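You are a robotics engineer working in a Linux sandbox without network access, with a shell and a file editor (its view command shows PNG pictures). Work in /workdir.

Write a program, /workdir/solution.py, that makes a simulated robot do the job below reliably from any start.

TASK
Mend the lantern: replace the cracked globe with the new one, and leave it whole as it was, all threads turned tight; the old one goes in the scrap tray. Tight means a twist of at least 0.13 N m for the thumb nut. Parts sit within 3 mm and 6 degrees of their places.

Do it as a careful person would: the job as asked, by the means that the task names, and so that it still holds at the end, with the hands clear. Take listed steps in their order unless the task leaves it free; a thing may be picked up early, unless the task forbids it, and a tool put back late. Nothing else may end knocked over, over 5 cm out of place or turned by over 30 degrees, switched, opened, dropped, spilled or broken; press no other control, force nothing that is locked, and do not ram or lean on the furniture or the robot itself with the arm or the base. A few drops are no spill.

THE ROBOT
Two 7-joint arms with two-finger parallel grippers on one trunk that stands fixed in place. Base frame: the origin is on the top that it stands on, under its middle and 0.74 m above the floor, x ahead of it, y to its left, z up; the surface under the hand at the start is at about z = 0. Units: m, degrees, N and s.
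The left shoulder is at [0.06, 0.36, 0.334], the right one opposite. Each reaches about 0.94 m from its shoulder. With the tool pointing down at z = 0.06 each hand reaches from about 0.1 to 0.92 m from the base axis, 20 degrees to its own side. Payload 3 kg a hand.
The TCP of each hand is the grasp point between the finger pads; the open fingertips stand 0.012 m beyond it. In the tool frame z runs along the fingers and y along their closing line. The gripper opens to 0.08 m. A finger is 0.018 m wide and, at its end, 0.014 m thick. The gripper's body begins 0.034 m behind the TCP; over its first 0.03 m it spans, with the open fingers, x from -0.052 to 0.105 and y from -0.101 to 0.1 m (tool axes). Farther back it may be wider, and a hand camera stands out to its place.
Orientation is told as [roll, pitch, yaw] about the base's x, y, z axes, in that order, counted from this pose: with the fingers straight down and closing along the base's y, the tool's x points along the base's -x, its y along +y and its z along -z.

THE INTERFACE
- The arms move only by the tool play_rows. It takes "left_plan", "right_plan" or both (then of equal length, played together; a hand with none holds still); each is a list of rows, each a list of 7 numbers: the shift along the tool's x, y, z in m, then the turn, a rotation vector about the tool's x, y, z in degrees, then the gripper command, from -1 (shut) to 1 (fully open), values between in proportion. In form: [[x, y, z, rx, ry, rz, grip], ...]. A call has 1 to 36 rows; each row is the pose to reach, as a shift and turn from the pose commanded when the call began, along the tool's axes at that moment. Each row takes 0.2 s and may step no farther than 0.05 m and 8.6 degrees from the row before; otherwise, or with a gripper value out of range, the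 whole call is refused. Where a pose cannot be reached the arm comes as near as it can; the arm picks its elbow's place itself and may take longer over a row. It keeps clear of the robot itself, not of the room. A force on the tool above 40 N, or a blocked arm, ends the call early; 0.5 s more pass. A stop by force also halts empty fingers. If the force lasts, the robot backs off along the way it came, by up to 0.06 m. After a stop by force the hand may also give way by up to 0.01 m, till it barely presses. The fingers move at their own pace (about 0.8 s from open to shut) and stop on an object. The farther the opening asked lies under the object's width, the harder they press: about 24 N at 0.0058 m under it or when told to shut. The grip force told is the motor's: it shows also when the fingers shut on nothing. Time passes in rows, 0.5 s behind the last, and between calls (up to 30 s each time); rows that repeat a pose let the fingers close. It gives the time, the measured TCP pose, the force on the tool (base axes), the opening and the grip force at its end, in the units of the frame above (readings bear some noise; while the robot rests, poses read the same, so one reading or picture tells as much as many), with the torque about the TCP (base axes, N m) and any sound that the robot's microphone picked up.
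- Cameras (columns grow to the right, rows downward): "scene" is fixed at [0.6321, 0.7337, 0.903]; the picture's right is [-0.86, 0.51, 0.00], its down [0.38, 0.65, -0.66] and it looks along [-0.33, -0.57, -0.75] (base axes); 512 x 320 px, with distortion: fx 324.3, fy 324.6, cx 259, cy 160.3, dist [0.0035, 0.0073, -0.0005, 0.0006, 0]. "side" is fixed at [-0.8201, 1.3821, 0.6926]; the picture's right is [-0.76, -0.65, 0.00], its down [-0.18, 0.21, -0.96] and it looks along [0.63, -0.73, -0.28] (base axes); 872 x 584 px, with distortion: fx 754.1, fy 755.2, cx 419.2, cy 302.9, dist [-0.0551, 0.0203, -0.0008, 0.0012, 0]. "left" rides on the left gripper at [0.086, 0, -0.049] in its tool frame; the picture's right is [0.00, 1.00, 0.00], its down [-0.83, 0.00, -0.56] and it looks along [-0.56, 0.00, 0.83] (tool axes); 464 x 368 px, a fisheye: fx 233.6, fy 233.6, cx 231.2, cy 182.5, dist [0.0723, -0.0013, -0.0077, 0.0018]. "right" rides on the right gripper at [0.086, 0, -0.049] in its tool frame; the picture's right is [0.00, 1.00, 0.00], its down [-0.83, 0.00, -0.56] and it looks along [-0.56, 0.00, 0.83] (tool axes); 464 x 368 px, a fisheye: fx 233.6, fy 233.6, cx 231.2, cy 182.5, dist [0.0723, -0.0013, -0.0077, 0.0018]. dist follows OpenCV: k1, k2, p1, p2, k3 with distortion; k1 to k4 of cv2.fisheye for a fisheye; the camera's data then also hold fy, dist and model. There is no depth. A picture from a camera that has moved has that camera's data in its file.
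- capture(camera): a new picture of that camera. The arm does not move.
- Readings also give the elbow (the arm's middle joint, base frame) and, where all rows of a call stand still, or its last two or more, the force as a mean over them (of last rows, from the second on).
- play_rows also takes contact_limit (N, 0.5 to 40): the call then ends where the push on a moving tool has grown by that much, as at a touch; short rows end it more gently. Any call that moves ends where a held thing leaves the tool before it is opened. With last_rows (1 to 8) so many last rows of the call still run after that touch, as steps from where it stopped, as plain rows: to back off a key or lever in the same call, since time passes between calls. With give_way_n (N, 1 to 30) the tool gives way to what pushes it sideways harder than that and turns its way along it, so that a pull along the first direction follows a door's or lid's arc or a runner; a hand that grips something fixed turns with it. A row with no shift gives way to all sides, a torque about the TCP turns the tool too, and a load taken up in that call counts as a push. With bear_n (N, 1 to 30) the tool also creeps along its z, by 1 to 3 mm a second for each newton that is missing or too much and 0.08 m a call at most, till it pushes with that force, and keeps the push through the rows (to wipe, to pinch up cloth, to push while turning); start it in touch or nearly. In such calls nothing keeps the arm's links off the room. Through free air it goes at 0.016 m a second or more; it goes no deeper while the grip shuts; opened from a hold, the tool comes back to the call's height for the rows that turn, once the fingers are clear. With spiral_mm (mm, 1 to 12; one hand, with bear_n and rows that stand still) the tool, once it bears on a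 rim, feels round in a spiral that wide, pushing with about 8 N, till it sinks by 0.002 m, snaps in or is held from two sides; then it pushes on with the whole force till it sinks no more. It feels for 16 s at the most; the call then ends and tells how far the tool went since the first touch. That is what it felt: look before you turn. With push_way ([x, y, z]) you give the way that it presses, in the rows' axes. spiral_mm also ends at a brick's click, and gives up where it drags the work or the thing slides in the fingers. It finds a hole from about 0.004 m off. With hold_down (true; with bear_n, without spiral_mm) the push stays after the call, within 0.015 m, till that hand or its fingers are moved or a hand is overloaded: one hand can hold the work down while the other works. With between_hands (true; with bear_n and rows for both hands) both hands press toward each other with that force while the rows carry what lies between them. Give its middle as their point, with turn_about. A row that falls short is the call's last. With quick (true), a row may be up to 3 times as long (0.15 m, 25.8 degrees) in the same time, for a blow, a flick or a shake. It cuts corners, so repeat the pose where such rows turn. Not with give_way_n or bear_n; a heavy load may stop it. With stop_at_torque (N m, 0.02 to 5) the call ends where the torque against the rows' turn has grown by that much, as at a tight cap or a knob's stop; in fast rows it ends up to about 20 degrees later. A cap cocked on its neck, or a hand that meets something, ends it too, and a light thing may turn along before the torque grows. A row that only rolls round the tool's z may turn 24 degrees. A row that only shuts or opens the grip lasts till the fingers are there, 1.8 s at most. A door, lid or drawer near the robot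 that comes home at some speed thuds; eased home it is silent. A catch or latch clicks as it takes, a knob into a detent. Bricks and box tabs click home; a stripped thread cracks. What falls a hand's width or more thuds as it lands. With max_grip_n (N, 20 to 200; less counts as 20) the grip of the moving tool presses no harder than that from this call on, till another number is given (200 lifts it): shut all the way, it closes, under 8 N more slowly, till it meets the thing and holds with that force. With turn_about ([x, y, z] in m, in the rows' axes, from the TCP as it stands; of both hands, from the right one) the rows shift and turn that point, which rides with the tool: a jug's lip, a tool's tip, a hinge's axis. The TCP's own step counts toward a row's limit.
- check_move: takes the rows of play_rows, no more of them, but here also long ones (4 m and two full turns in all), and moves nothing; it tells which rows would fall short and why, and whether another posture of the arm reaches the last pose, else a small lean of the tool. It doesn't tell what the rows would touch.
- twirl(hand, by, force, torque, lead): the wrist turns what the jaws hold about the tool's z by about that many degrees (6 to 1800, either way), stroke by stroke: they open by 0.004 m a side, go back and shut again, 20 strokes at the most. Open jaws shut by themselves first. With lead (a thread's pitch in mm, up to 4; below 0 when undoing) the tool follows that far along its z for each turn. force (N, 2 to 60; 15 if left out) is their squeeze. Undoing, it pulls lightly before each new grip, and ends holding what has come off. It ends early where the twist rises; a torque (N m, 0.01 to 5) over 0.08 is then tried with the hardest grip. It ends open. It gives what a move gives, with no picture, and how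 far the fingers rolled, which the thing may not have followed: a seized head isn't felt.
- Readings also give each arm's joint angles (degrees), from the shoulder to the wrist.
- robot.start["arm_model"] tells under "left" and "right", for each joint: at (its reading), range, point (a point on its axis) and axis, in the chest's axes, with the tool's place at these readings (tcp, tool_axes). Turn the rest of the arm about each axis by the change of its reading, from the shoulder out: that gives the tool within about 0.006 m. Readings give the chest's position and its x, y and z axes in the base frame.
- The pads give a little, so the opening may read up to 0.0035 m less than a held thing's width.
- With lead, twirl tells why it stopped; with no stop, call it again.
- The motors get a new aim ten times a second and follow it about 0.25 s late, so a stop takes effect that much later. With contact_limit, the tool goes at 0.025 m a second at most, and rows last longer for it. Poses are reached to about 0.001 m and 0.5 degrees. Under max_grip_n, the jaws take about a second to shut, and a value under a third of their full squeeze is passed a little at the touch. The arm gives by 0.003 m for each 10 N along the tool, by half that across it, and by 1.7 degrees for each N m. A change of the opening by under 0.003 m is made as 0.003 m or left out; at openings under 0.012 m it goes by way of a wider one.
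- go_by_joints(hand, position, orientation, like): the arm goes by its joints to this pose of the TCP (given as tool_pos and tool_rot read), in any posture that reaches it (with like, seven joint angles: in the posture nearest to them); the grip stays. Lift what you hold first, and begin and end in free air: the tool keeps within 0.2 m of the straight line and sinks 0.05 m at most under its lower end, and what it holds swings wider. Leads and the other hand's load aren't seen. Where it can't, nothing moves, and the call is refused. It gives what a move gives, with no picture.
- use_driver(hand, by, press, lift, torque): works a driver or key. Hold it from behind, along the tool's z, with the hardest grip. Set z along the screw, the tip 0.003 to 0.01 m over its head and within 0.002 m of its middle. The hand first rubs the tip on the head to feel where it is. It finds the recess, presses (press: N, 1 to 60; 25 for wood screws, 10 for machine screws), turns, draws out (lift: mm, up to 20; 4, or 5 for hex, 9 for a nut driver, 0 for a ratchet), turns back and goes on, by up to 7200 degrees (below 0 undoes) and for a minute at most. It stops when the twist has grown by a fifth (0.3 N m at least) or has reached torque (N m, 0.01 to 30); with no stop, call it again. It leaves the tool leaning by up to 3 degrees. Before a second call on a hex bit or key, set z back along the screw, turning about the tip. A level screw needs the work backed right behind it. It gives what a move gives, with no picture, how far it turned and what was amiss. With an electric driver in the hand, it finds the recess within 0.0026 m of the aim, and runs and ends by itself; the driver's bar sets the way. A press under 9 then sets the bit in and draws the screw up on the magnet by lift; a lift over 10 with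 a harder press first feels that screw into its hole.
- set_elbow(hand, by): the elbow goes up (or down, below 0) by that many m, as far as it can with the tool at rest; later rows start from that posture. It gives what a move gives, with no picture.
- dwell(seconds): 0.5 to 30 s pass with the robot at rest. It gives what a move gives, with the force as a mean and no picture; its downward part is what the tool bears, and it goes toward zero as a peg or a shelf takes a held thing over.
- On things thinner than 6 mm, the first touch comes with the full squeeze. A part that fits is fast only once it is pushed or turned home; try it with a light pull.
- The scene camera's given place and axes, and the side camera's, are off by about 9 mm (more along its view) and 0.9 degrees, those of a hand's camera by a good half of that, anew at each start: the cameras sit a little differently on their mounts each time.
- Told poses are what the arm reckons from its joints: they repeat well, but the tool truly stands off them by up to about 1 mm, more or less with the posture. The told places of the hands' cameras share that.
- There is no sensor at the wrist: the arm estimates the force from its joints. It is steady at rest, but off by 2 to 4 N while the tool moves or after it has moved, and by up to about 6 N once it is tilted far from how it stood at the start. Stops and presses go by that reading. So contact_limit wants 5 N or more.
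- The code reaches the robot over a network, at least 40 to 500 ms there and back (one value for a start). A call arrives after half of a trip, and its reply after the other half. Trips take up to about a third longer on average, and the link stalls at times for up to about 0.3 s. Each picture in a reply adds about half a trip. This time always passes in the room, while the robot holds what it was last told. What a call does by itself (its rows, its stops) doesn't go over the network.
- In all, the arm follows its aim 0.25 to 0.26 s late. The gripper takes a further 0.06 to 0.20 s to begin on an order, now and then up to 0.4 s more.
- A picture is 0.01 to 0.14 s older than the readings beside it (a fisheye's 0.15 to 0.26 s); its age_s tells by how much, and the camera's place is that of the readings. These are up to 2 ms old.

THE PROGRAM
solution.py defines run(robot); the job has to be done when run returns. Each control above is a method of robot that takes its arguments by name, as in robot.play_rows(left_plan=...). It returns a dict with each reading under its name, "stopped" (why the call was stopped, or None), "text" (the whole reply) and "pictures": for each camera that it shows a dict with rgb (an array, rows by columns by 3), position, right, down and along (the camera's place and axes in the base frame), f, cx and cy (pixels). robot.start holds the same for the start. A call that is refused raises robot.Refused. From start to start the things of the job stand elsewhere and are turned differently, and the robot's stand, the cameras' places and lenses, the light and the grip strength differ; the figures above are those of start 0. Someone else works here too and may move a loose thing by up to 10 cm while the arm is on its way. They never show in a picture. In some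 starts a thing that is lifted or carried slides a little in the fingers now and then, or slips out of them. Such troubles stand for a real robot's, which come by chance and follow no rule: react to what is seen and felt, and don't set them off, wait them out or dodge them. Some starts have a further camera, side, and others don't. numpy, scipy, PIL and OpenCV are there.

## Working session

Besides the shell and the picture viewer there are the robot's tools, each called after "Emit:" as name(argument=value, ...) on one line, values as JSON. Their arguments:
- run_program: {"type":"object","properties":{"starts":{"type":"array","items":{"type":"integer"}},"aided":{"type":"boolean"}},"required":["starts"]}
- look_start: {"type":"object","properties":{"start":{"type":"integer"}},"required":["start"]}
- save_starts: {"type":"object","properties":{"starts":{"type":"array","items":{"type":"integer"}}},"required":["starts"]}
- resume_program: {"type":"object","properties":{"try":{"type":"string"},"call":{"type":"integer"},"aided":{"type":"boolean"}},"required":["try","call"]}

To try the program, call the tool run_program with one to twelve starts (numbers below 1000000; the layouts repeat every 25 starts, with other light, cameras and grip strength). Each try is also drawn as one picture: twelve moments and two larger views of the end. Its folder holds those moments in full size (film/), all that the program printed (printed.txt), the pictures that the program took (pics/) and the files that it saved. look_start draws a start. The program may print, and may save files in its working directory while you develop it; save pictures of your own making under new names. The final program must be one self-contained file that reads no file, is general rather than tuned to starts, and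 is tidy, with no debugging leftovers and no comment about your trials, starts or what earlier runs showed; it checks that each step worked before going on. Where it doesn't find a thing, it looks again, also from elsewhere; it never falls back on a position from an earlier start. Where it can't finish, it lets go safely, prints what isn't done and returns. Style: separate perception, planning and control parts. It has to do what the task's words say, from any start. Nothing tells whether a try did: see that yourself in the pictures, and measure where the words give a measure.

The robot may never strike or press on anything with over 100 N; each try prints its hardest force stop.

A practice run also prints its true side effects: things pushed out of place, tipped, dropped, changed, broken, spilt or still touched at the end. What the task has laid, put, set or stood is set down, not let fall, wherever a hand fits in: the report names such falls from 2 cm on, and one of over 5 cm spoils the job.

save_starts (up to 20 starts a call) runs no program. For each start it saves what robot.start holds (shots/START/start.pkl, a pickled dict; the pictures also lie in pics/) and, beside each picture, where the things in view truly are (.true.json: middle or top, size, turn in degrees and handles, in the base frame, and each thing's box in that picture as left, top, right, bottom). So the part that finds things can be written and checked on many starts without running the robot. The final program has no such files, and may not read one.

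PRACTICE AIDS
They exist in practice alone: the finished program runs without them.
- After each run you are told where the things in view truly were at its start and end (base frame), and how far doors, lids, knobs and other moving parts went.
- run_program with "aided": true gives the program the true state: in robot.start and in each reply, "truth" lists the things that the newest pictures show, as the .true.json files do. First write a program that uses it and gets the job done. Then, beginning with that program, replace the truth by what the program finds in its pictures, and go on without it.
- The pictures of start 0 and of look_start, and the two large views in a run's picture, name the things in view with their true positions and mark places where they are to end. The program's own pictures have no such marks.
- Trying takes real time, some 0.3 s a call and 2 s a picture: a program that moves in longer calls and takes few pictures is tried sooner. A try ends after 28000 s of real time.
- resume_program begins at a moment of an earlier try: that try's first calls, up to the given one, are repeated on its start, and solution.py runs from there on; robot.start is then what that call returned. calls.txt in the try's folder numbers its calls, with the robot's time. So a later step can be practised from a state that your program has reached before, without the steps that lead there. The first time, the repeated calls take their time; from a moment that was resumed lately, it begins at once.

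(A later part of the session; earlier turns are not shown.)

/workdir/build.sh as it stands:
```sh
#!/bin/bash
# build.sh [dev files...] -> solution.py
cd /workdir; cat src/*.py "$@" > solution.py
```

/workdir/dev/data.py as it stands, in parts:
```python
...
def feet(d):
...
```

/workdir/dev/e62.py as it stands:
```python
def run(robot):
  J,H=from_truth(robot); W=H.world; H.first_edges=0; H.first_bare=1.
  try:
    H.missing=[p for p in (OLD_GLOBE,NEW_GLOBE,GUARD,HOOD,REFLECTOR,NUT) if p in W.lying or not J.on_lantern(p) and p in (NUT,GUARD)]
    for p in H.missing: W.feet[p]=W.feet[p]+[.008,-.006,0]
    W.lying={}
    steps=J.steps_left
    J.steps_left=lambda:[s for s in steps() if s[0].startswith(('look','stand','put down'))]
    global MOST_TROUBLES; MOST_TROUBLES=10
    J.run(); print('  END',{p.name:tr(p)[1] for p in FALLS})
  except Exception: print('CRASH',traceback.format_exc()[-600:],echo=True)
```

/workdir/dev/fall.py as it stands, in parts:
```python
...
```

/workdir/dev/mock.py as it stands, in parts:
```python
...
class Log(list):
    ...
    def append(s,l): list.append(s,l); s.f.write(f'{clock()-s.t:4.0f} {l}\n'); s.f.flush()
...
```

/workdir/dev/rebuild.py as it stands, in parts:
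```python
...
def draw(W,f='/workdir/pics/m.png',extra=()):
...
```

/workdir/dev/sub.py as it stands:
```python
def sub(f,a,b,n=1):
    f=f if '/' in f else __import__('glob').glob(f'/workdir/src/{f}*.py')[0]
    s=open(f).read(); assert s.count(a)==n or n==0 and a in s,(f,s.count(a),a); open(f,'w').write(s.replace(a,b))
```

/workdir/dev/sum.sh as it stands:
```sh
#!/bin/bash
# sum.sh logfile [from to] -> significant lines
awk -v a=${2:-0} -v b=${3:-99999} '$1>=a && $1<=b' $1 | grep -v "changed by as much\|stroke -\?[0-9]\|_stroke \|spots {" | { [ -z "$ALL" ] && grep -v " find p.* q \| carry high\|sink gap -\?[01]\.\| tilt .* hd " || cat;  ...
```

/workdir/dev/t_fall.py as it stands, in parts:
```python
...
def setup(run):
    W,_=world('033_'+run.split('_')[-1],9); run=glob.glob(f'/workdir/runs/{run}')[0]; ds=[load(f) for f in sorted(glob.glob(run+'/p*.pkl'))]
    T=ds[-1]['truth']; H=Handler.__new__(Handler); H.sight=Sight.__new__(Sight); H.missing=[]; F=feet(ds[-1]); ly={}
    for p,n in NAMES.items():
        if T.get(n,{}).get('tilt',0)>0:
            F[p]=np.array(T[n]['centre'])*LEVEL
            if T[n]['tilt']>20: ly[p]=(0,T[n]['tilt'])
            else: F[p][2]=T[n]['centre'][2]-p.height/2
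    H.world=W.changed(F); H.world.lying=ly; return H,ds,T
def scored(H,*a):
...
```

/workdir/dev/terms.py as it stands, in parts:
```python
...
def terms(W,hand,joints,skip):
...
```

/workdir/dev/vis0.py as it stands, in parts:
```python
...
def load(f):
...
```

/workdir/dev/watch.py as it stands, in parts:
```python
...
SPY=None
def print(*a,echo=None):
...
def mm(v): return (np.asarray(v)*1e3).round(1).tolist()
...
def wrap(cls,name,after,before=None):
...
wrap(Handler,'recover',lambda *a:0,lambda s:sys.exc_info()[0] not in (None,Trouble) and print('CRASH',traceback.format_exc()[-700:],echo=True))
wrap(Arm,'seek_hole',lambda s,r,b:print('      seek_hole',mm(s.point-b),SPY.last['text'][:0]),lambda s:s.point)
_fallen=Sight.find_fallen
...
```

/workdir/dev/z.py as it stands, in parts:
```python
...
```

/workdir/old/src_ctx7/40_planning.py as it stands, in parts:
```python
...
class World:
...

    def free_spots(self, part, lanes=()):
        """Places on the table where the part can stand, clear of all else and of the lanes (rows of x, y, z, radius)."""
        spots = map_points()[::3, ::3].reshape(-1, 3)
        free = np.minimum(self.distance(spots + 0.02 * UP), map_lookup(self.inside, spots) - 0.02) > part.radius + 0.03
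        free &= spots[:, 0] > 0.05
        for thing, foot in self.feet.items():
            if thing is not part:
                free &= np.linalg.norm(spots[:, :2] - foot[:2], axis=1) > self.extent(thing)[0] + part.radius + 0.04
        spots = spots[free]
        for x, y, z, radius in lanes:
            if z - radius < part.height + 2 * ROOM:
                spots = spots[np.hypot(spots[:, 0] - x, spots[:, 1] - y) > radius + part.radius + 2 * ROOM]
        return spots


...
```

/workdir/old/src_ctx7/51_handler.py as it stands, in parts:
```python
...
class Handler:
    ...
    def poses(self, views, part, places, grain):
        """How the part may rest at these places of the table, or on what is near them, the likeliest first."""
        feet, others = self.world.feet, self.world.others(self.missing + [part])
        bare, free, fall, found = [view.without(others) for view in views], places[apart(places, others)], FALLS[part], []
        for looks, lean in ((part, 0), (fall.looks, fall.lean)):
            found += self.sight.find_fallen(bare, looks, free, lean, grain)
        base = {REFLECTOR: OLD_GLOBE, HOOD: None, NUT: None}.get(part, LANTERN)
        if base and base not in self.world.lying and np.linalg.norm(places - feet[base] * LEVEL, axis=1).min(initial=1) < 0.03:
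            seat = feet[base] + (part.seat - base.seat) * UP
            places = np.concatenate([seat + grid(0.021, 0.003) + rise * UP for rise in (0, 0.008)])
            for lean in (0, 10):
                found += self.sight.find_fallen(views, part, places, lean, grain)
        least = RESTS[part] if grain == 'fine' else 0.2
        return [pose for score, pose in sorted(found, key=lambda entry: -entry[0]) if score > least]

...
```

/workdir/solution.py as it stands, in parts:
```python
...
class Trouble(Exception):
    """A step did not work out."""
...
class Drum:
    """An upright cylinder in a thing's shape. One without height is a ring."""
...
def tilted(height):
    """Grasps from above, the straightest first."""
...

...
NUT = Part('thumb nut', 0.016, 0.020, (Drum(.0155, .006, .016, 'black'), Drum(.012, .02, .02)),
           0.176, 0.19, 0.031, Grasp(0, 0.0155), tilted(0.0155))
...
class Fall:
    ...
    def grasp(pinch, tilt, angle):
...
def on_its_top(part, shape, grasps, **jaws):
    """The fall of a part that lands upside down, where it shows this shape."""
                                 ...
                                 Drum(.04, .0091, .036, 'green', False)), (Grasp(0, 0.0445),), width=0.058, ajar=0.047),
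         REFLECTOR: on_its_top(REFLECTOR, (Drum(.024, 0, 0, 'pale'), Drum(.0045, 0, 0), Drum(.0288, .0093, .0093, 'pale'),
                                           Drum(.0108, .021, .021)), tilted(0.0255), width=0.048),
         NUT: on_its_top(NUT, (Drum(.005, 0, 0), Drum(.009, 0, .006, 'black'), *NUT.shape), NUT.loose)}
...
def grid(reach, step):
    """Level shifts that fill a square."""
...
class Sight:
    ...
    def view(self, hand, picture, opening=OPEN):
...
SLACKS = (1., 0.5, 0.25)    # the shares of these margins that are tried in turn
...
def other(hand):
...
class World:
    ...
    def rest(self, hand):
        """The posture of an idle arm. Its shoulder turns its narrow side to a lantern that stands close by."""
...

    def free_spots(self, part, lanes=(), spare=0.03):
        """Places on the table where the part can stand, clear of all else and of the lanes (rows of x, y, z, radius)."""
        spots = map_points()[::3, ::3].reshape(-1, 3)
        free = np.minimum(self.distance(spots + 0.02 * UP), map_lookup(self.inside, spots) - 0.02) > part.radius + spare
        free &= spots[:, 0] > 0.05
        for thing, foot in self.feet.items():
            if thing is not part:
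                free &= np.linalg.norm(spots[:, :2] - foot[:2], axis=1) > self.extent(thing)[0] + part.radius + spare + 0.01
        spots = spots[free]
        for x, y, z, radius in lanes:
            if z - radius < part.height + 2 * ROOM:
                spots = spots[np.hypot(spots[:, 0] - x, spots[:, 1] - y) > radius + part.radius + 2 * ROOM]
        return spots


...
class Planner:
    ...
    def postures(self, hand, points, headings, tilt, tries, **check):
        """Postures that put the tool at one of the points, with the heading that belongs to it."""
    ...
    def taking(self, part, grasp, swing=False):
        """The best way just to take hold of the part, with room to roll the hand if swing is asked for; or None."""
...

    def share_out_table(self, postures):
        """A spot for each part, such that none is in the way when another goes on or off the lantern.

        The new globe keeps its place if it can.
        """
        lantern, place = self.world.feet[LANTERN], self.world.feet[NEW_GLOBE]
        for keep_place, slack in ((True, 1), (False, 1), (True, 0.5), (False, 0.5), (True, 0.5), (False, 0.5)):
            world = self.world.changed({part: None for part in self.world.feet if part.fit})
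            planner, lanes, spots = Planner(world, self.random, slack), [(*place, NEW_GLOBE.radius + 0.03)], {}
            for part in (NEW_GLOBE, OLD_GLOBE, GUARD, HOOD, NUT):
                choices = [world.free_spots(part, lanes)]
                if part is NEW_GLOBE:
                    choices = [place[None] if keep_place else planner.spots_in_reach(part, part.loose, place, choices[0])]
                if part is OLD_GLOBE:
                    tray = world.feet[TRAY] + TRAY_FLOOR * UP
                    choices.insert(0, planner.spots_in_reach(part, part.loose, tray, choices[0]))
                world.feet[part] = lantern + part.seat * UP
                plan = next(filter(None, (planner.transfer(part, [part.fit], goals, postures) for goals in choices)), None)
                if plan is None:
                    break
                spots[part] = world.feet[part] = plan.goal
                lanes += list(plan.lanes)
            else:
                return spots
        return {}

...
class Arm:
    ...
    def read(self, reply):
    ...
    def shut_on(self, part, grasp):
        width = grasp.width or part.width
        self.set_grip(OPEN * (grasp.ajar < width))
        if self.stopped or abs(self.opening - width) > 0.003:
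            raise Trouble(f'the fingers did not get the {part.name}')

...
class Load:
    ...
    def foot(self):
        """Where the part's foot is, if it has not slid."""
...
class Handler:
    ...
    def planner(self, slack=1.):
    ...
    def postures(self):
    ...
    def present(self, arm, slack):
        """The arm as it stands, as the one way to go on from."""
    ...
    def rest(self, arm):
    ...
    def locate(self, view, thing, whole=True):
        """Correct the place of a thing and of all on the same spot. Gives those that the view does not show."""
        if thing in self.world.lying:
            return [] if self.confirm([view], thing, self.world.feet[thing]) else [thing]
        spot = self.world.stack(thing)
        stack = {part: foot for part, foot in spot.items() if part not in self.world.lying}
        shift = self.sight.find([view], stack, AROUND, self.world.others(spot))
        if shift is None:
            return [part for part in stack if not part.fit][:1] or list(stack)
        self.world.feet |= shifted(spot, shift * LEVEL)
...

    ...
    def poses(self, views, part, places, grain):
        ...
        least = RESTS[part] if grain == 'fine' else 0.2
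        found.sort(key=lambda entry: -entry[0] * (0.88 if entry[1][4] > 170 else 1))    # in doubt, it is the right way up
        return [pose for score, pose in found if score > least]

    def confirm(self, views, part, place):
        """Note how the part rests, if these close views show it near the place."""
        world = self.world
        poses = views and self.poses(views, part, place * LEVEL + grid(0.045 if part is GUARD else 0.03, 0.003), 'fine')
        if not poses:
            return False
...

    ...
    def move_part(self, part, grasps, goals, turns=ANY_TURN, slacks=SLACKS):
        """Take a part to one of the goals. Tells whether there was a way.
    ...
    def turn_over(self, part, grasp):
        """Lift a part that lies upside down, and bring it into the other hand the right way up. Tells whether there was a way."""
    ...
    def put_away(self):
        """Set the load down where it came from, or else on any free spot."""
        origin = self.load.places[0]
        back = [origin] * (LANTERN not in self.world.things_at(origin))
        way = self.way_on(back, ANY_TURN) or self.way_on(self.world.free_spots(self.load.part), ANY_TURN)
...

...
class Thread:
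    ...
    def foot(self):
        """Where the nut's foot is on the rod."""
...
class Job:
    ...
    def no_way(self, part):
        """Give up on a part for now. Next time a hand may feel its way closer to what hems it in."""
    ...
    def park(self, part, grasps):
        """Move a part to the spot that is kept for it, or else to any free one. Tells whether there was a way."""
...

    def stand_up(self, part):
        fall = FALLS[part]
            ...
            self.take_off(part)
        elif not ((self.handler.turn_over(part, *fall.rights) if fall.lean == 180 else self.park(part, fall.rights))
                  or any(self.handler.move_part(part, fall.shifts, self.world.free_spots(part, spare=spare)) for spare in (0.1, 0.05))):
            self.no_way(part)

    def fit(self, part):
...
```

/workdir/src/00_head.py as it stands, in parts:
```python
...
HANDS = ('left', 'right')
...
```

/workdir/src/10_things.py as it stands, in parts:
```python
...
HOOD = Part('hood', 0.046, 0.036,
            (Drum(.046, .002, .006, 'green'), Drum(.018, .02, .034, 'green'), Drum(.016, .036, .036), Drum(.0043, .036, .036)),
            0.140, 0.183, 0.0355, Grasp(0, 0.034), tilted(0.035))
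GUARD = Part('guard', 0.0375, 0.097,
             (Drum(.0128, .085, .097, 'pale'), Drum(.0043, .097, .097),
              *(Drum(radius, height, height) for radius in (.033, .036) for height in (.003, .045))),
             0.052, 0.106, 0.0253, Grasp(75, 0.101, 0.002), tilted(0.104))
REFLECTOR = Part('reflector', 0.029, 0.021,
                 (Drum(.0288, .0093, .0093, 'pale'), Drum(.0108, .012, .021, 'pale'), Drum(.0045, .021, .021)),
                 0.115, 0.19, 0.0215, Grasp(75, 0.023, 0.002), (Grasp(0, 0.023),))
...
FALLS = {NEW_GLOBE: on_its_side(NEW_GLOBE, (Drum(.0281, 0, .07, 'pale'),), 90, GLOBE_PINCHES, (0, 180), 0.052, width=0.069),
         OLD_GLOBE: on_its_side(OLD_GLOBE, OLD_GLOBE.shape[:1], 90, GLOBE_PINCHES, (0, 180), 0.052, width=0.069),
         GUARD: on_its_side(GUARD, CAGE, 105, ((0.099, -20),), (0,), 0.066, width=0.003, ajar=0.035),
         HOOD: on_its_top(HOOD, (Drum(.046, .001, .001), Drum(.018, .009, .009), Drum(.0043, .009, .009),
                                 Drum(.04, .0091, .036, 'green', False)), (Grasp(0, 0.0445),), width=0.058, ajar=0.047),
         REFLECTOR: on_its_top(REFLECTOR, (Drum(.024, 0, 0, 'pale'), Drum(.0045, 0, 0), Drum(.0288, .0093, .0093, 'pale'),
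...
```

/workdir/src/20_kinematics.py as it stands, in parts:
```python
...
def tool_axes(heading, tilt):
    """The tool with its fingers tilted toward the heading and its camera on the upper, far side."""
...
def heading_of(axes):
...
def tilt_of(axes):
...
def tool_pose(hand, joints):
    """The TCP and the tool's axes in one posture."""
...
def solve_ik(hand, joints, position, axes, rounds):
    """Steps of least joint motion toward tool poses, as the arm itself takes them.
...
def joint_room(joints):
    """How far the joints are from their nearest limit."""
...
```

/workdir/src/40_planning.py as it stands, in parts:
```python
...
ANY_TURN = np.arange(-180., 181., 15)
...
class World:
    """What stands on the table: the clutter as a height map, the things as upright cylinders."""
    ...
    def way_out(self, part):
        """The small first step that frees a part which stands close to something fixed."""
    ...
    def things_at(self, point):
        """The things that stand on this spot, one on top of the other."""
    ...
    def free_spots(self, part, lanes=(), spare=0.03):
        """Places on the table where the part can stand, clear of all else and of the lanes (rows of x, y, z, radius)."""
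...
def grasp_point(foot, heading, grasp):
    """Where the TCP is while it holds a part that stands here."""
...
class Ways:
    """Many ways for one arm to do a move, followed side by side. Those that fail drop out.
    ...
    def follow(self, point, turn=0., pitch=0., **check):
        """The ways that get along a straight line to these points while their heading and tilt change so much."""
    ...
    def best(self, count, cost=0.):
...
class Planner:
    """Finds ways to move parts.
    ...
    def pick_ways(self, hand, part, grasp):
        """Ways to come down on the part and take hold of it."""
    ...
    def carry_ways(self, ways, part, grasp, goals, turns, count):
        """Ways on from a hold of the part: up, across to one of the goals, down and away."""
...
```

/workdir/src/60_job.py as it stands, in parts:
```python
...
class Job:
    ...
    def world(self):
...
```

```bash
cd /workdir/dev && cat > a_.py <<'EOF'
from terms import *
W,d=world('045_start0',18); W.lying={HOOD:(0,180),REFLECTOR:(0,180)}; W.cramped={GUARD:.012}; h='right'; q=np.array(d['read'][h+'_joint angles']); p,A=tool_pose(h,q)
g=FALLS[GUARD].shifts[2]; print(g); foot=np.array([.532,-.025,0]); W.feet[GUARD]=foot
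ways=Ways(W,h,.1,joints=q[None],point=p[None],heading=np.array([heading_of(A)]),tilt=np.array([tilt_of(A)]))
ways=ways.follow(grasp_point(foot,ways['heading'],g),skip=[GUARD]); print(len(ways),ways['room'],W.way_out(GUARD))
_f=Ways.follow
def f(s,*a,**k):
    r=_f(s,*a,**k); print(len(s),'->',len(r),end='; '); return r
Ways.follow=f
Planner(W,np.random.default_rng(0),.1).carry_ways(ways,GUARD,g,np.array([[.57,.06,0]]),ANY_TURN,500)
EOF
python3 a_.py; sed -n 64,73p ../runs/045_start0/calls.txt | tr '\n' ';'; tail -3 ../runs/045_start0/calls.txt; python3 z.py 4 45 045_start0/p025:reflector 045_start0/p024:reflector 045_start0/p018:guard 045_start0/p031:reflector
```

```text
Grasp(tilt=0, height=0.066, short=0.0, spin=90, put=Grasp(tilt=0, height=0.066, short=0.0, spin=None, put=None, width=0.003, ajar=0.035), width=0.003, ajar=0.035)
1 [0.01250079] [0. 0. 0.]
50 -> 50; 50 -> 50; 50 -> 28; 28 -> 28; 28 -> 28; 28 -> 28; 28 -> 28; 28 -> 28; 64 129.7 s play_rows;65 130.6 s play_rows;66 131.5 s play_rows;67 133.2 s play_rows;68 134.1 s play_rows;69 135.4 s play_rows;70 136.9 s play_rows;71 137.5 s capture;72 139.7 s play_rows;73 140.6 s play_rows;566 1123.2 s go_by_joints
567 1124.9 s go_by_joints
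568 1126.6 s go_by_joints
```

View /workdir/pics/m.png

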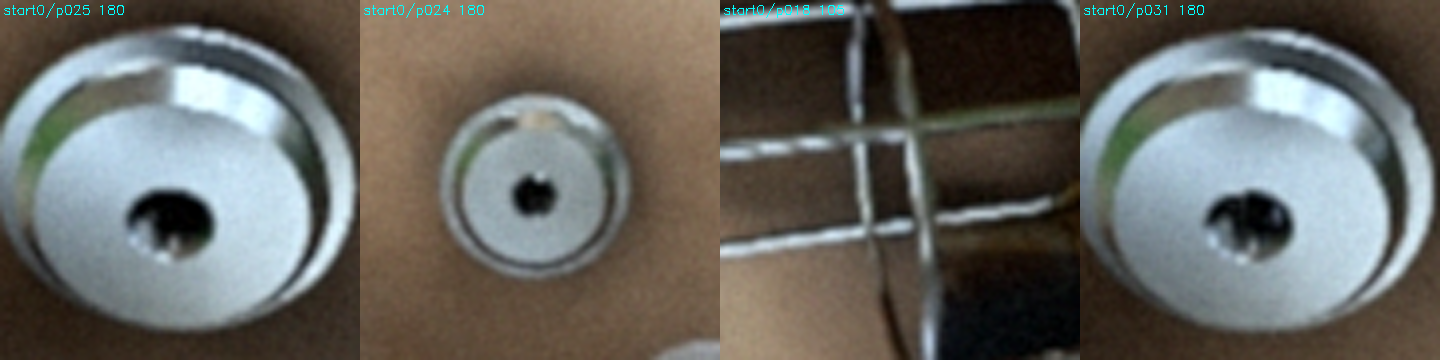

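```bash
cd /workdir/dev && python3 - <<'EOF'
from sub import sub
sub('10','''on_its_top(REFLECTOR, (Drum(.024, 0, 0, 'pale'), Drum(.0045, 0, 0), Drum(.0288, .0093, .0093, 'pale'),
                                           Drum(.0108, .021, .021)), tilted(0.0255), width=0.048),''','''on_its_top(REFLECTOR, (Drum(.021, 0, 0, 'pale'), Drum(.0045, 0, 0), Drum(.0238, .0085, .0085),
                                           Drum(.0288, .0093, .0093, 'pale'), Drum(.0108, .021, .021)),
                               tilted(0.019), width=0.0575),''')
sub('50',"raise Trouble(f'the fingers did not get the {part.name}')","raise Trouble(f'the fingers did not get the {part.name}: they are {self.opening:.3f} m apart')")
sub('51','''        origin = self.load.places[0]
''','''        self.rest(self.arms[other(self.load.arm.hand)])
        origin = self.load.places[0]
''')
s=open('watch.py').read()
s=s.replace("wrap(Arm,'seek_hole'","""def dump_way(s,r,b,goals,turns):
    if r is None and len(goals):
        a=s.load.arm; W=s.world; n=lambda d:{k.name:v for k,v in d.items()}
        pickle.dump(dict(field=W.field.astype('f2'),feet=n(W.feet),lying=n(W.lying),cramped=n(W.cramped),hand=a.hand,joints=a.joints,aim=a.aim,tilt=a.tilt,part=s.load.part.name,foot=s.load.foot(),goals=goals,grasp=repr(s.load.grasp)),open(f'way{SPY.calls}.pk','wb'))
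wrap(Handler,'way_on',dump_way)
wrap(Arm,'shut_on',lambda s,r,b,part,grasp:part is not NUT and print('      shut',part.name,mm(s.opening)))
wrap(Arm,'seek_hole'""")
open('watch.py','w').write(s)
EOF
cd ..; sed -i 's/MOST_TROUBLES=10/MOST_TROUBLES=4/' dev/e62.py; ./build.sh dev/watch.py dev/fall.py dev/e62.py && python3 -c "exec(open('solution.py').read())"; cd dev; cat > a_.py <<'EOF'
from t_fall import *
H,ds,T=setup('045_start0'); vs=[view(d) for d in ds[12:14]]; print([(round(s,2),p.round(3)) for s,p in scored(H,vs,REFLECTOR,np.array([.319,.079,0])+grid(.03,.003),'fine')[::4]])
for n in (23,24):  print([(round(s,2),p.round(3)) for s,p in scored(H,[view(ds[n])],REFLECTOR,np.array([.319,.079,0])+grid(.03,.003),'fine')[::4]])
H,ds,T=setup('044_start123'); vs=[view(d) for d in ds[50:52]]; print([(round(s,2),p.round(3)) for s,p in scored(H,vs,REFLECTOR,np.array([.415,-.173,0])+grid(.03,.003),'fine')[::2]])
EOF
sed -i "s/W,_=world('033_'+run.split('_')\[-1\],9)/W,_=world(run if run.startswith('044') else '033_'+run.split('_')[-1],9)/" t_fall.py; python3 a_.py
```

```text
[(np.float64(0.74), array([ 3.18000e-01,  8.10000e-02,  0.00000e+00, -2.40000e-02,
        1.80013e+02]))]
[(np.float64(0.81), array([ 3.20000e-01,  8.10000e-02,  0.00000e+00, -6.04700e+00,
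        1.79971e+02]))]
[(np.float64(0.76), array([3.20000e-01, 8.00000e-02, 2.00000e-03, 1.32000e+00, 1.79937e+02]))]
[(np.float64(0.74), array([ 4.140e-01, -1.740e-01,  1.000e-03, -2.062e+00, -9.000e-03])), (np.float64(0.49), array([ 4.14000e-01, -1.74000e-01,  1.00000e-03,  9.98500e+00,
        1.79998e+02])), (np.float64(0.49), array([ 4.14000e-01, -1.74000e-01,  3.00000e-03, -9.70300e+00,
        1.79904e+02])), (np.float64(0.05), array([ 4.4600e-01, -1.5400e-01,  0.0000e+00,  2.2329e+01,  6.0000e-03]))]
```

Emit:
resume_program(try="033_start0", call=295, aided=true)

```text
start 0: the program ran to its end; ended at 866 s after 151 calls; force stops 0; side effects: lamp globe old was dropped, not set down; picture: runs/046_start0/film.png
truly, at the start (base frame, m): lantern base middle [0.187, -0.039, 0.095], turned -124.0 degrees; new globe middle [0.224, 0.122, 0.035], turned -163.0 degrees; lantern reflector middle [0.189, -0.037, 0.126], turned -124.0 degrees; wire guard middle [0.189, -0.037, 0.101], turned -124.0 degrees; lantern hood middle [0.189, -0.037, 0.158], turned -124.0 degrees; thumb nut middle [0.189, -0.037, 0.186], turned -124.0 degrees; cracked globe middle [0.189, -0.037, 0.087], turned -124.0 degrees; lamp scrap top [0.339, -0.261, 0.004], turned -59.0 degrees; spare globes box middle [0.6, -0.15, 0.045], turned -89.0 degrees; lamp cells box middle [0.6, -0.39, 0.035], turned -92.0 degrees
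truly, at the end (base frame, m): lantern base middle [0.188, -0.038, 0.095], turned -120.0 degrees; new globe middle [0.224, 0.122, 0.035], turned -163.0 degrees; lantern reflector middle [0.32, 0.08, 0.011], turned -118.0 degrees; wire guard middle [0.53, -0.023, 0.035], turned -179.0 degrees; lantern hood middle [0.331, -0.059, 0.018], turned -167.0 degrees; thumb nut middle [0.142, 0.061, 0.01], turned 143.0 degrees; cracked globe middle [0.44, -0.015, 0.035], turned -114.0 degrees; lamp scrap top [0.339, -0.261, 0.004], turned -59.0 degrees
50   there is no way to move the guard
59   the guard has been moved
141   there is no way to move the guard
144   the guard has been moved
151 Not done: stand the guard up
151   END {'new globe': 0, 'cracked globe': 0, 'guard': 105, 'hood': 0, 'reflector': 0, 'thumb nut': 0}
```

```bash
cd /workdir && ALL=1 W=150 bash dev/sum.sh runs/046_start0/log.txt 28 176 | grep -v "\[truth\]" | grep -v "fallen.*\(hood\|reflector\|nut\)\|recovered"; ls runs/046_start0/*.pk
```

```text
 33 568 fallen p010_l_seek guard fine 2 0.14 [0.577, -0.07, 0.0] [105.0, -0.0] true [0.53, -0.023, 0.035] 105
 33 568 fallen p010_l_seek guard fine 2 0.37 [0.53, -0.023, 0.001] [361.0, 106.0] true [0.53, -0.023, 0.035] 105
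 33 568 look for the hood
 39 580 look for the reflector
 45 588 look for the thumb nut
 50 595 stand the guard up
 50 595 there is no way to move the guard
 50 595 stand the guard up
 50 595 right tilt 0 hd 270.6150093365948 goal [0.57 0.06 0. ] merit 3.7
 59 627 fallen p017_r_look guard fine 1 0.21 [0.508, -0.019, -0.001] [-4.0, -0.0] true [0.53, -0.023, 0.035] 105
 59 627 fallen p017_r_look guard fine 1 0.37 [0.493, -0.018, 0.001] [-0.0, 102.0] true [0.53, -0.023, 0.035] 105
 59 627 the guard has been moved
 63 636 stand the hood up
 63 636 left tilt 0 hd 15.0 goal False merit 6.1
 79 672 shut hood 58.2
 89 692 shut hood 35.5
 97 707 put down the hood
 97 707 carry high False turn 105.0 goal [ 0.33 -0.06 0. ]
 102 734 sink gap -0.8 off [0.0, 0.8, -0.8] force [ 0.8 1.7 -0.8]
 105 736 find p020_r_left hood 1 shift [2.5, 2.2, 0.0] q 0.83 top 0.83 err [1.5, 1.2]
 106 739 stand the reflector up
 106 739 right tilt 0 hd 300.0 goal False merit 6.3
 116 760 shut reflector 56.0
 126 779 shut reflector 20.8
 132 792 put down the reflector
 132 792 carry high False turn -75.0 goal [0.32 0.08 0. ]
 137 818 sink gap 0.2 off [0.2, -0.4, 0.2] force [ 0.1 1.1 -0.2]
 140 820 find p023_l_left reflector 1 shift [-1.7, 0.4, 0.2] q 0.79 top 0.79 err [-1.5, 0.5]
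 141 823 stand the guard up
 141 823 there is no way to move the guard
 141 823 stand the guard up
 141 823 left tilt 0 hd 89.70441195377711 goal [0.57 0.06 0. ] merit 3.8
 144 850 fallen p024_l_look guard fine 1 0.18 [0.503, -0.025, -0.0] [-0.0, -0.0] true [0.53, -0.023, 0.035] 105
 144 850 fallen p024_l_look guard fine 1 0.45 [0.529, -0.024, -0.0] [1.0, 106.0] true [0.53, -0.023, 0.035] 105
 144 850 the guard has been moved
 151 865 Not done: stand the guard up
 151 865 END {'new globe': 0, 'cracked globe': 0, 'guard': 105, 'hood': 0, 'reflector': 0, 'thumb nut': 0}
runs/046_start0/way97.pk
```

```bash
cd /workdir/dev && python3 - <<'EOF'
from sub import sub
sub('51','''        found.sort(key=lambda entry: -entry[0] * (0.88 if entry[1][4] > 170 else 1))    # in doubt, it is the right way up
        return [pose for score, pose in found if score > least]''','''        return [pose for score, pose in sorted(found, key=lambda entry: -entry[0]) if score > least]''')
sub('51',"self.confirm([view], thing, self.world.feet[thing]) else","self.confirm([view], thing, self.world.feet[thing], 0.012) else")
sub('51','''    def confirm(self, views, part, place):
        """Note how the part rests, if these close views show it near the place."""''','''    def confirm(self, views, part, place, reach=0.045):
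        """Note how the part rests, if these close views show it so near the place."""''')
sub('51',"grid(0.045 if part is GUARD else 0.03, 0.003)","grid(reach, 0.003)")
sub('10',"tilted(0.019), width=0.0575)","tilted(0.019), width=0.0565)")
s=open('e62.py').read()
s=s.replace("    W.lying={}\n","    ONLY=ONLY_ and [p for p in H.missing if p.name in ONLY_]; H.missing=ONLY or H.missing\n    for p in H.missing: W.lying.pop(p,0)\n").replace("('look','stand','put down'))]","('look','stand','put down')) and (not ONLY_ or any(n in s[0] for n in ONLY_))]")
open('e62.py','w').write("ONLY_=['guard']\n"+s)
EOF
cd ..; ./build.sh dev/watch.py dev/fall.py dev/e62.py && python3 -c "exec(open('solution.py').read())"
```

```text
(no output)
```

Emit:
resume_program(try="033_start0", call=295, aided=true)

```text
start 0: the program ran to its end; ended at 716 s after 95 calls; force stops 0; side effects: lamp globe old was dropped, not set down; picture: runs/047_start0/film.png
truly, at the start (base frame, m): lantern base middle [0.187, -0.039, 0.095], turned -124.0 degrees; new globe middle [0.224, 0.122, 0.035], turned -163.0 degrees; lantern reflector middle [0.189, -0.037, 0.126], turned -124.0 degrees; wire guard middle [0.189, -0.037, 0.101], turned -124.0 degrees; lantern hood middle [0.189, -0.037, 0.158], turned -124.0 degrees; thumb nut middle [0.189, -0.037, 0.186], turned -124.0 degrees; cracked globe middle [0.189, -0.037, 0.087], turned -124.0 degrees; lamp scrap top [0.339, -0.261, 0.004], turned -59.0 degrees; spare globes box middle [0.6, -0.15, 0.045], turned -89.0 degrees; lamp cells box middle [0.6, -0.39, 0.035], turned -92.0 degrees
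truly, at the end (base frame, m): lantern base middle [0.188, -0.038, 0.095], turned -120.0 degrees; new globe middle [0.224, 0.122, 0.035], turned -163.0 degrees; lantern reflector middle [0.319, 0.079, 0.011], turned 161.0 degrees; wire guard middle [0.531, -0.023, 0.035], turned -180.0 degrees; lantern hood middle [0.21, -0.194, 0.018], turned 107.0 degrees; thumb nut middle [0.142, 0.061, 0.01], turned 143.0 degrees; cracked globe middle [0.44, -0.015, 0.035], turned -114.0 degrees; lamp scrap top [0.339, -0.261, 0.004], turned -59.0 degrees
33   there is no way to move the guard
43   there is no way on for the guard
64   there is no way on for the guard
86   there is no way on for the guard
95 Not done: look for the guard
95   END {'new globe': 0, 'cracked globe': 0, 'guard': 105, 'hood': 180, 'reflector': 180, 'thumb nut': 0}
```

```bash
cd /workdir/dev && grep "shut\|stop" ../runs/047_start0/log.txt | head -5; cat > wayd.py <<'EOF'
from terms import *
def wayd(f):
    d=pickle.load(open(f,'rb')); W=World.__new__(World); n=lambda x:{BY[k]:v for k,v in x.items()}
    W.field=d['field'].astype(float); W.feet=n(d['feet']); W.lying=n(d['lying']); W.cramped=n(d['cramped']); p=BY[d['part']]; W.feet[p]=d['foot']; g=eval(d['grasp'])
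    print(d['hand'],d['joints'],d['aim'][0],d['tilt'],d['foot'],d['goals'][0],len(d['goals']),W.way_out(p))
    ways=Ways(W,d['hand'],.1,joints=d['joints'][None],point=d['aim'][0][None],heading=np.array([heading_of(d['aim'][1])]),tilt=np.array([d['tilt']]))
    Planner(W,np.random.default_rng(0),.1).carry_ways(ways,p,g,np.array(d['goals']),ANY_TURN,500); print()
    return W,d
_f=Ways.follow
def f(s,*a,**k):
    r=_f(s,*a,**k); print(len(s),'->',len(r),end='; '); return r
Ways.follow=f
if __name__=='__main__':
    for a in sys.argv[1:]: wayd(a)
EOF
python3 wayd.py ../runs/047_start0/way43.pk ../runs/046_start0/way97.pk
```

```text
  43    597       shut guard 3.5
  64    644       shut guard 3.8
  86    694       shut guard 3.8
left [-87.5 -55.9 122.4 109.6  61.4  52.8 -85.9] [ 0.52963748 -0.02310012  0.066     ] -6.298680013662124e-05 [ 5.298e-01 -2.300e-02  3.000e-04] [0.57 0.06 0.  ] 43 [0. 0. 0.]
500 -> 500; 500 -> 500; 500 -> 249; 249 -> 208; 208 -> 208; 208 -> 174; 174 -> 174; 174 -> 174; 
right [  9.8 -22.1  10.1 150.  103.3  75.8  51. ] [ 0.4201     -0.0431735   0.42201813] 88.0 [ 0.4204 -0.0435  0.3868] [ 0.20944497 -0.19253017  0.        ] 1 [0. 0. 0.]
50 -> 50; 50 -> 50; 50 -> 14; 14 -> 14; 14 -> 14; 14 -> 0; 0 -> 0; 0 -> 0; 
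```

```bash
cd /workdir/dev && python3 - <<'EOF'
from sub import sub
sub('51','''    def present(self, arm, slack):
        """The arm as it stands, as the one way to go on from."""
        return Ways(self.world, arm.hand''','''    def present(self, arm, slack, world=None):
        """The arm as it stands, as the one way to go on from."""
        return Ways(world or self.world, arm.hand''')
sub('51','''            ways = Planner(world, self.random, slack).carry_ways(self.present(load.arm, slack), load.part, load.grasp,
                                                                 np.array(goals), np.array(turns), 500)''','''            ways = Planner(world, self.random, slack).carry_ways(self.present(load.arm, slack, world), load.part, load.grasp,
                                                                 np.array(goals), np.array(turns), 500)''')
sub('10','width=0.003, ajar=0.035','width=0.0037, ajar=0.035')
EOF
cd ..; grep "fallen" runs/047_start0/log.txt | grep -v ", -\?0.0\] true" | cut -c1-120 | sed 's/  */ /g' | tail -5;  ./build.sh dev/watch.py dev/fall.py dev/e62.py && python3 -c "exec(open('solution.py').read())"
```

```text
 57 628 fallen p015_l_look guard fine 1 0.42 [0.529, -0.024, -0.001] [362.0, 106.0] true [0.531, -0.023, 0.035
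 60 636 fallen p016_l_look guard fine 1 0.50 [0.53, -0.025, -0.001] [-0.0, 106.0] true [0.531, -0.023, 0.035] 
 75 665 fallen p018_l_seek guard fine 2 0.35 [0.529, -0.023, 0.001] [361.0, 105.0] true [0.531, -0.023, 0.035]
 79 678 fallen p019_l_look guard fine 1 0.38 [0.529, -0.024, -0.0] [362.0, 106.0] true [0.531, -0.023, 0.035] 
 82 685 fallen p020_l_look guard fine 1 0.49 [0.53, -0.025, -0.001] [-1.0, 106.0] true [0.531, -0.023, 0.035] 
```

Emit:
resume_program(try="033_start0", call=295, aided=true)

```text
start 0: the program ran to its end; ended at 2309 s after 808 calls; force stops 0; side effects: lamp globe old was dropped, not set down; picture: runs/048_start0/film.png
truly, at the start (base frame, m): lantern base middle [0.187, -0.039, 0.095], turned -124.0 degrees; new globe middle [0.224, 0.122, 0.035], turned -163.0 degrees; lantern reflector middle [0.189, -0.037, 0.126], turned -124.0 degrees; wire guard middle [0.189, -0.037, 0.101], turned -124.0 degrees; lantern hood middle [0.189, -0.037, 0.158], turned -124.0 degrees; thumb nut middle [0.189, -0.037, 0.186], turned -124.0 degrees; cracked globe middle [0.189, -0.037, 0.087], turned -124.0 degrees; lamp scrap top [0.339, -0.261, 0.004], turned -59.0 degrees; spare globes box middle [0.6, -0.15, 0.045], turned -89.0 degrees; lamp cells box middle [0.6, -0.39, 0.035], turned -92.0 degrees
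truly, at the end (base frame, m): lantern base middle [0.188, -0.038, 0.095], turned -120.0 degrees; new globe middle [0.224, 0.122, 0.035], turned -163.0 degrees; lantern reflector middle [0.319, 0.079, 0.011], turned 161.0 degrees; wire guard middle [0.57, 0.06, 0.035], turned -152.0 degrees; lantern hood middle [0.21, -0.194, 0.018], turned 107.0 degrees; thumb nut middle [0.142, 0.061, 0.01], turned 143.0 degrees; cracked globe middle [0.44, -0.015, 0.035], turned -114.0 degrees; lamp scrap top [0.339, -0.261, 0.004], turned -59.0 degrees
33   there is no way to move the guard
808 Not done: stand the guard up
808   END {'new globe': 0, 'cracked globe': 0, 'guard': 105, 'hood': 180, 'reflector': 180, 'thumb nut': 0}
```

```bash
cd /workdir && ALL=1 W=150 bash dev/sum.sh runs/048_start0/log.txt 33 112 | grep -v "\[truth\]" | grep -v ", -\?0.0\] true\|recovered"; cd dev; cat > a_.py <<'EOF'
from terms import *
W,d=world('048_start0',20); W.lying={HOOD:(0,180),REFLECTOR:(0,180)}; W.feet[GUARD]=np.array([.57,.06,0]); g=FALLS[GUARD].rights[0]; P=Planner(W,np.random.default_rng(0),.25)
for h in range(0,360,30):
    W.lying[GUARD]=(h,105); r=[]
    for hand in HANDS:
        w=P.pick_ways(hand,GUARD,g); r.append((len(w),len(w) and len(P.carry_ways(w.best(80),GUARD,g,W.free_spots(GUARD),ANY_TURN,2000))))
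    print(h,r)
print(len(W.free_spots(GUARD)),len(W.free_spots(GUARD,spare=.1)),len(W.free_spots(GUARD,spare=.05))); draw(W,extra=W.free_spots(GUARD,spare=.05))
EOF
python3 a_.py
```

```text
 33 567 fallen p010_l_seek guard fine 2 0.36 [0.53, -0.023, 0.001] [2.0, 106.0] true [0.53, -0.023, 0.035] 105
 33 567 stand the guard up
 33 567 there is no way to move the guard
 33 567 stand the guard up
 33 567 left tilt 0 hd 91.52378451769228 goal [0.57 0.06 0. ] merit 3.7
 36 584 fallen p011_l_look guard fine 1 0.44 [0.529, -0.024, -0.0] [2.0, 106.0] true [0.53, -0.023, 0.035] 105
 39 592 fallen p012_l_look guard fine 1 0.46 [0.529, -0.024, -0.0] [1.0, 106.0] true [0.53, -0.023, 0.035] 105
 45 602 shut guard 3.8
 45 602 carry high False turn 0.0 goal [0.57 0.06 0. ]
 48 611 sink gap -0.9 off [0.9, 0.2, -0.9] force [-0.4 -0.2 0.1]
 52 617 look for the guard
 57 622 fallen p014_l_seek guard fine 2 0.41 [0.568, 0.061, 0.001] [361.0, 105.0] true [0.57, 0.06, 0.035] 105
 57 622 stand the guard up
 57 622 left tilt 0 hd 451.11715186906537 goal [0.57 0.06 0. ] merit 6.3
 60 641 fallen p015_l_look guard fine 1 0.43 [0.568, 0.06, -0.0] [1.0, 106.0] true [0.57, 0.06, 0.035] 105
 62 644 fallen p016_l_look guard fine 1 0.48 [0.569, 0.06, -0.0] [-0.0, 105.0] true [0.57, 0.06, 0.035] 105
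 68 653 shut guard 3.8
 68 653 carry high False turn 0.0 goal [0.57 0.06 0. ]
 71 662 sink gap 0.0 off [0.4, -0.3, 0.0] force [1.6 1.3 0.2]
 75 668 look for the guard
 80 673 fallen p018_l_seek guard fine 2 0.37 [0.569, 0.061, 0.001] [0.0, 106.0] true [0.57, 0.061, 0.035] 105
 80 673 stand the guard up
 80 673 left tilt 0 hd 90.09894601616429 goal [0.57 0.06 0. ] merit 6.2
 83 693 fallen p019_l_look guard fine 1 0.43 [0.569, 0.06, -0.0] [-0.0, 106.0] true [0.57, 0.061, 0.035] 105
 85 695 fallen p020_l_look guard fine 1 0.47 [0.57, 0.061, 0.0] [-1.0, 106.0] true [0.57, 0.061, 0.035] 105
 91 704 shut guard 3.8
 91 704 carry high False turn 0.0 goal [0.57 0.06 0. ]
 94 714 sink gap 0.4 off [0.8, 0.0, 0.4] force [ 0.5 -0.5 0. ]
 98 719 look for the guard
 103 724 fallen p022_l_seek guard fine 2 0.39 [0.568, 0.061, 0.001] [-1.0, 105.0] true [0.57, 0.06, 0.035] 105
 103 724 stand the guard up
 103 724 left tilt 0 hd 89.41670464168962 goal [0.57 0.06 0. ] merit 6.3
 106 744 fallen p023_l_look guard fine 1 0.40 [0.568, 0.06, -0.001] [-1.0, 106.0] true [0.57, 0.06, 0.035] 105
 108 746 fallen p024_l_look guard fine 1 0.45 [0.569, 0.06, -0.0] [-2.0, 106.0] true [0.57, 0.06, 0.035] 105
 112 754 shut guard 3.8
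 112 754 carry high False turn 0.0 goal [0.57 0.06 0. ]
0 [(0, 0), (0, 0)]
30 [(0, 0), (0, 0)]
60 [(0, 0), (0, 0)]
90 [(0, 0), (0, 0)]
120 [(0, 0), (0, 0)]
150 [(0, 0), (0, 0)]
180 [(0, 0), (0, 0)]
210 [(0, 0), (0, 0)]
240 [(0, 0), (0, 0)]
270 [(0, 0), (0, 0)]
300 [(0, 0), (0, 0)]
330 [(0, 0), (0, 0)]
116 0 55
```

View /workdir/pics/m.png

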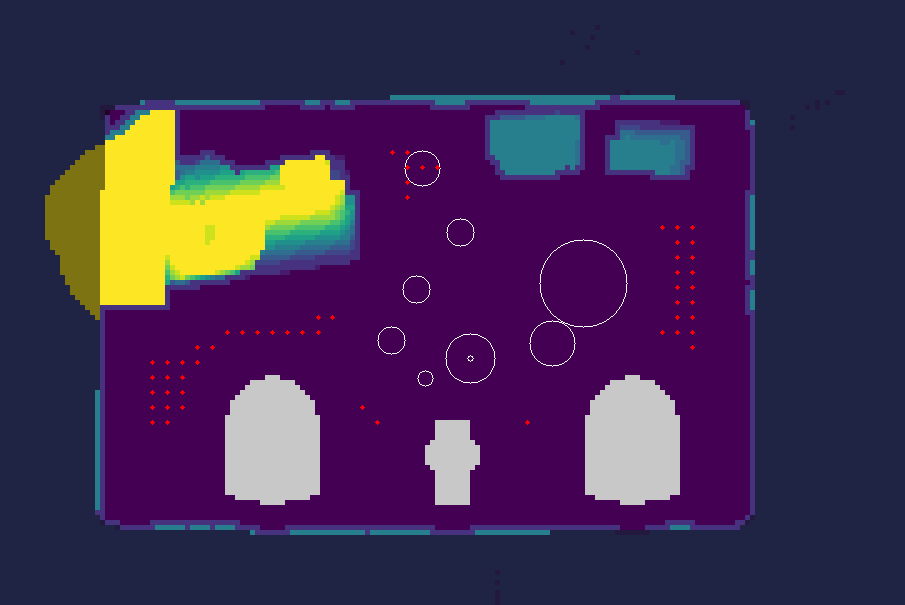

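```bash
cd /workdir/dev; cat > a_.py <<'EOF'
from terms import *
W,d=world('048_start0',20); W.lying={HOOD:(0,180),REFLECTOR:(0,180)}; foot=W.feet[GUARD]=np.array([.57,.06,0]); g=FALLS[GUARD].rights[0]
for hd in range(0,360,45):
      for hand in HANDS[:1]:
        h=np.full(300,hd,float); seeds=np.random.default_rng(0).uniform([-120,-60,-120,60,-140,20,-170],[120,80,120,165,140,150,80],(300,7))
        j,miss,free=solve_ik(hand,seeds,grasp_point(foot,h,g),tool_axes(h,np.full(300,float(g.tilt))),25); j=j[(miss<.002)&(joint_room(j)>2)]
        if not len(j): print('  ',hand,'no ik'); continue
        R=terms(W,hand,j,W.things_at(foot)); b=np.min([v for k,v in R.items() if k!='ball'],0).argmax()
        print(hd,hand,len(j),{k:round(float(v[b]),3) for k,v in R.items() if v[b]<.02 or k=='ball'})
EOF
python3 a_.py
```

```text
0 left 141 {'clutter': -0.034, 'ball': 43.0}
45 left 169 {'clutter': -0.011, 'ball': 34.0}
90 left 187 {'clutter': -0.021, 'ball': 43.0}
135 left 180 {'clutter': -0.007, 'ball': 43.0}
180 left 162 {'ball': 32.0, 'cracked globe': -0.001}
225 left 83 {'clutter': 0.005, 'ball': 42.0, 'cracked globe': -0.013}
270 left 91 {'clutter': -0.028, 'ball': 43.0, 'cracked globe': -0.0}
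315 left 102 {'clutter': -0.015, 'ball': 43.0}
```

```bash
cd /workdir/dev && python3 - <<'EOF'
from sub import sub
sub('40','''    def share_out_table(self''','''    def roomy_spots(self, part, grasp, heading):
        """Other spots than its own, on which a hand could take the part with this grasp and heading."""
        spots = self.world.free_spots(part)
        points = grasp_point(spots[np.linalg.norm(spots - self.world.feet[part], axis=1) > 0.03], heading, grasp)
        found = [self.postures(hand, points, np.full(len(points), heading), grasp.tilt, 10, skip=[part])['point'] for hand in HANDS]
        return np.unique(np.concatenate(found), axis=0) - grasp_point(0, heading, grasp)

    def share_out_table(self''')
sub('40','lanes=(), spare=0.03):','lanes=()):')
sub('40','> part.radius + spare\n','> part.radius + 0.03\n')
sub('40','part.radius + spare + 0.01','part.radius + 0.04')
sub('60','''    def stand_up(self, part):''','''    def shift(self, part):
        """Move a fallen part, as it lies, to where there is room to stand it up. Tells whether there was a way."""
        handler, fall, heading = self.handler, FALLS[part], self.world.lying[part][0]
        grasps = [grasp for grasp in fall.shifts if handler.planner(SLACKS[-1]).taking(part, grasp)]
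        return any(handler.move_part(part, grasps, handler.planner().roomy_spots(part, fall.rights[0], heading + turn), [turn])
                   for turn in handler.random.permutation(ANY_TURN[1::3]) if grasps)

    def stand_up(self, part):''')
sub('60','''        elif not ((self.handler.turn_over(part, *fall.rights) if fall.lean == 180 else self.park(part, fall.rights))
                  or any(self.handler.move_part(part, fall.shifts, self.world.free_spots(part, spare=spare)) for spare in (0.1, 0.05))):
            self.no_way(part)
''','''            return
        righted = self.handler.turn_over(part, *fall.rights) if fall.lean == 180 else self.park(part, fall.rights)
        if not (righted or self.shift(part)):
            self.no_way(part)
''')
EOF
cd ..; sed -i 's/global MOST_TROUBLES; MOST_TROUBLES=4/global MOST_TROUBLES,MOST_STEPS; MOST_TROUBLES=4; MOST_STEPS=12/' dev/e62.py;  ./build.sh dev/watch.py dev/fall.py dev/e62.py && python3 -c "exec(open('solution.py').read())"
```

```text
(no output)
```

Emit:
resume_program(try="033_start0", call=295, aided=true)

```text
start 0: the program ran to its end; ended at 692 s after 89 calls; force stops 0; side effects: lamp globe old was dropped, not set down; picture: runs/049_start0/film.png
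truly, at the start (base frame, m): lantern base middle [0.187, -0.039, 0.095], turned -124.0 degrees; new globe middle [0.224, 0.122, 0.035], turned -163.0 degrees; lantern reflector middle [0.189, -0.037, 0.126], turned -124.0 degrees; wire guard middle [0.189, -0.037, 0.101], turned -124.0 degrees; lantern hood middle [0.189, -0.037, 0.158], turned -124.0 degrees; thumb nut middle [0.189, -0.037, 0.186], turned -124.0 degrees; cracked globe middle [0.189, -0.037, 0.087], turned -124.0 degrees; lamp scrap top [0.339, -0.261, 0.004], turned -59.0 degrees; spare globes box middle [0.6, -0.15, 0.045], turned -89.0 degrees; lamp cells box middle [0.6, -0.39, 0.035], turned -92.0 degrees
truly, at the end (base frame, m): lantern base middle [0.188, -0.038, 0.095], turned -120.0 degrees; new globe middle [0.224, 0.122, 0.035], turned -163.0 degrees; lantern reflector middle [0.319, 0.079, 0.011], turned 161.0 degrees; wire guard middle [0.361, -0.092, 0.048], turned 122.0 degrees; lantern hood middle [0.21, -0.194, 0.018], turned 107.0 degrees; thumb nut middle [0.142, 0.061, 0.01], turned 143.0 degrees; cracked globe middle [0.44, -0.015, 0.035], turned -114.0 degrees; lamp scrap top [0.339, -0.261, 0.004], turned -59.0 degrees
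33   there is no way to move the guard
89 The lantern is mended.
89   END {'new globe': 0, 'cracked globe': 0, 'guard': 0, 'hood': 180, 'reflector': 180, 'thumb nut': 0}
```

```bash
cd /workdir; sed -i "s/ONLY_=\['guard'\]/ONLY_=[]/; s/MOST_TROUBLES=4; MOST_STEPS=12/MOST_TROUBLES=14; MOST_STEPS=34/" dev/e62.py
./build.sh dev/watch.py dev/fall.py dev/e62.py && python3 -c "exec(open('solution.py').read())"
```

```text
(no output)
```

Emit:
resume_program(try="033_start4", call=332, aided=true)

```text
start 4: the program ran to its end; ended at 774 s after 87 calls; force stops 0; side effects: lamp globe old was dropped, not set down; picture: runs/050_start4/film.png
truly, at the start (base frame, m): lantern base middle [0.154, -0.019, 0.095], turned -53.0 degrees; new globe middle [0.158, 0.135, 0.035], turned -162.0 degrees; lantern reflector middle [0.152, -0.017, 0.126], turned -53.0 degrees; wire guard middle [0.152, -0.017, 0.101], turned -53.0 degrees; lantern hood middle [0.152, -0.017, 0.158], turned -53.0 degrees; thumb nut middle [0.152, -0.017, 0.186], turned -53.0 degrees; cracked globe middle [0.152, -0.017, 0.087], turned -53.0 degrees; lamp scrap top [0.16, -0.189, 0.004], turned -113.0 degrees; spare globes box middle [0.6, -0.05, 0.045], turned -89.0 degrees; lamp cells box middle [0.6, -0.29, 0.035], turned -92.0 degrees; leaflet middle [0.475, 0.372, 0.133], turned -75.0 degrees
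truly, at the end (base frame, m): lantern base middle [0.154, -0.021, 0.095], turned -52.0 degrees; new globe middle [0.328, 0.395, 0.028], turned -102.0 degrees; lantern reflector middle [-0.007, -0.245, 0.011], turned 12.0 degrees; wire guard middle [0.304, -0.062, 0.035], turned 65.0 degrees; lantern hood middle [0.2, 0.273, 0.018], turned -57.0 degrees; thumb nut middle [0.215, -0.119, 0.01], turned 116.0 degrees; cracked globe middle [0.135, -0.203, 0.032], turned -33.0 degrees; lamp scrap top [0.151, -0.196, 0.004], turned -110.0 degrees
72   the left arm did not get to its posture: False
84   there is no way to move the new globe
84   there is no way to move the new globe
84   there is no way to move the new globe
84   there is no way to move the new globe
84   there is no way to move the new globe
84   there is no way to move the new globe
84   there is no way to move the new globe
84   there is no way to move the new globe
84   there is no way to move the new globe
84   there is no way to move the new globe
84   there is no way to move the new globe
84   there is no way to move the new globe
84   there is no way to move the new globe
84   there is no way to move the new globe
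87 Not done: stand the new globe up; stand the guard up; stand the reflector up; stand the thumb nut up
87   END {'new globe': 90, 'cracked globe': 90, 'guard': 105, 'hood': 0, 'reflector': 180, 'thumb nut': 180}
```

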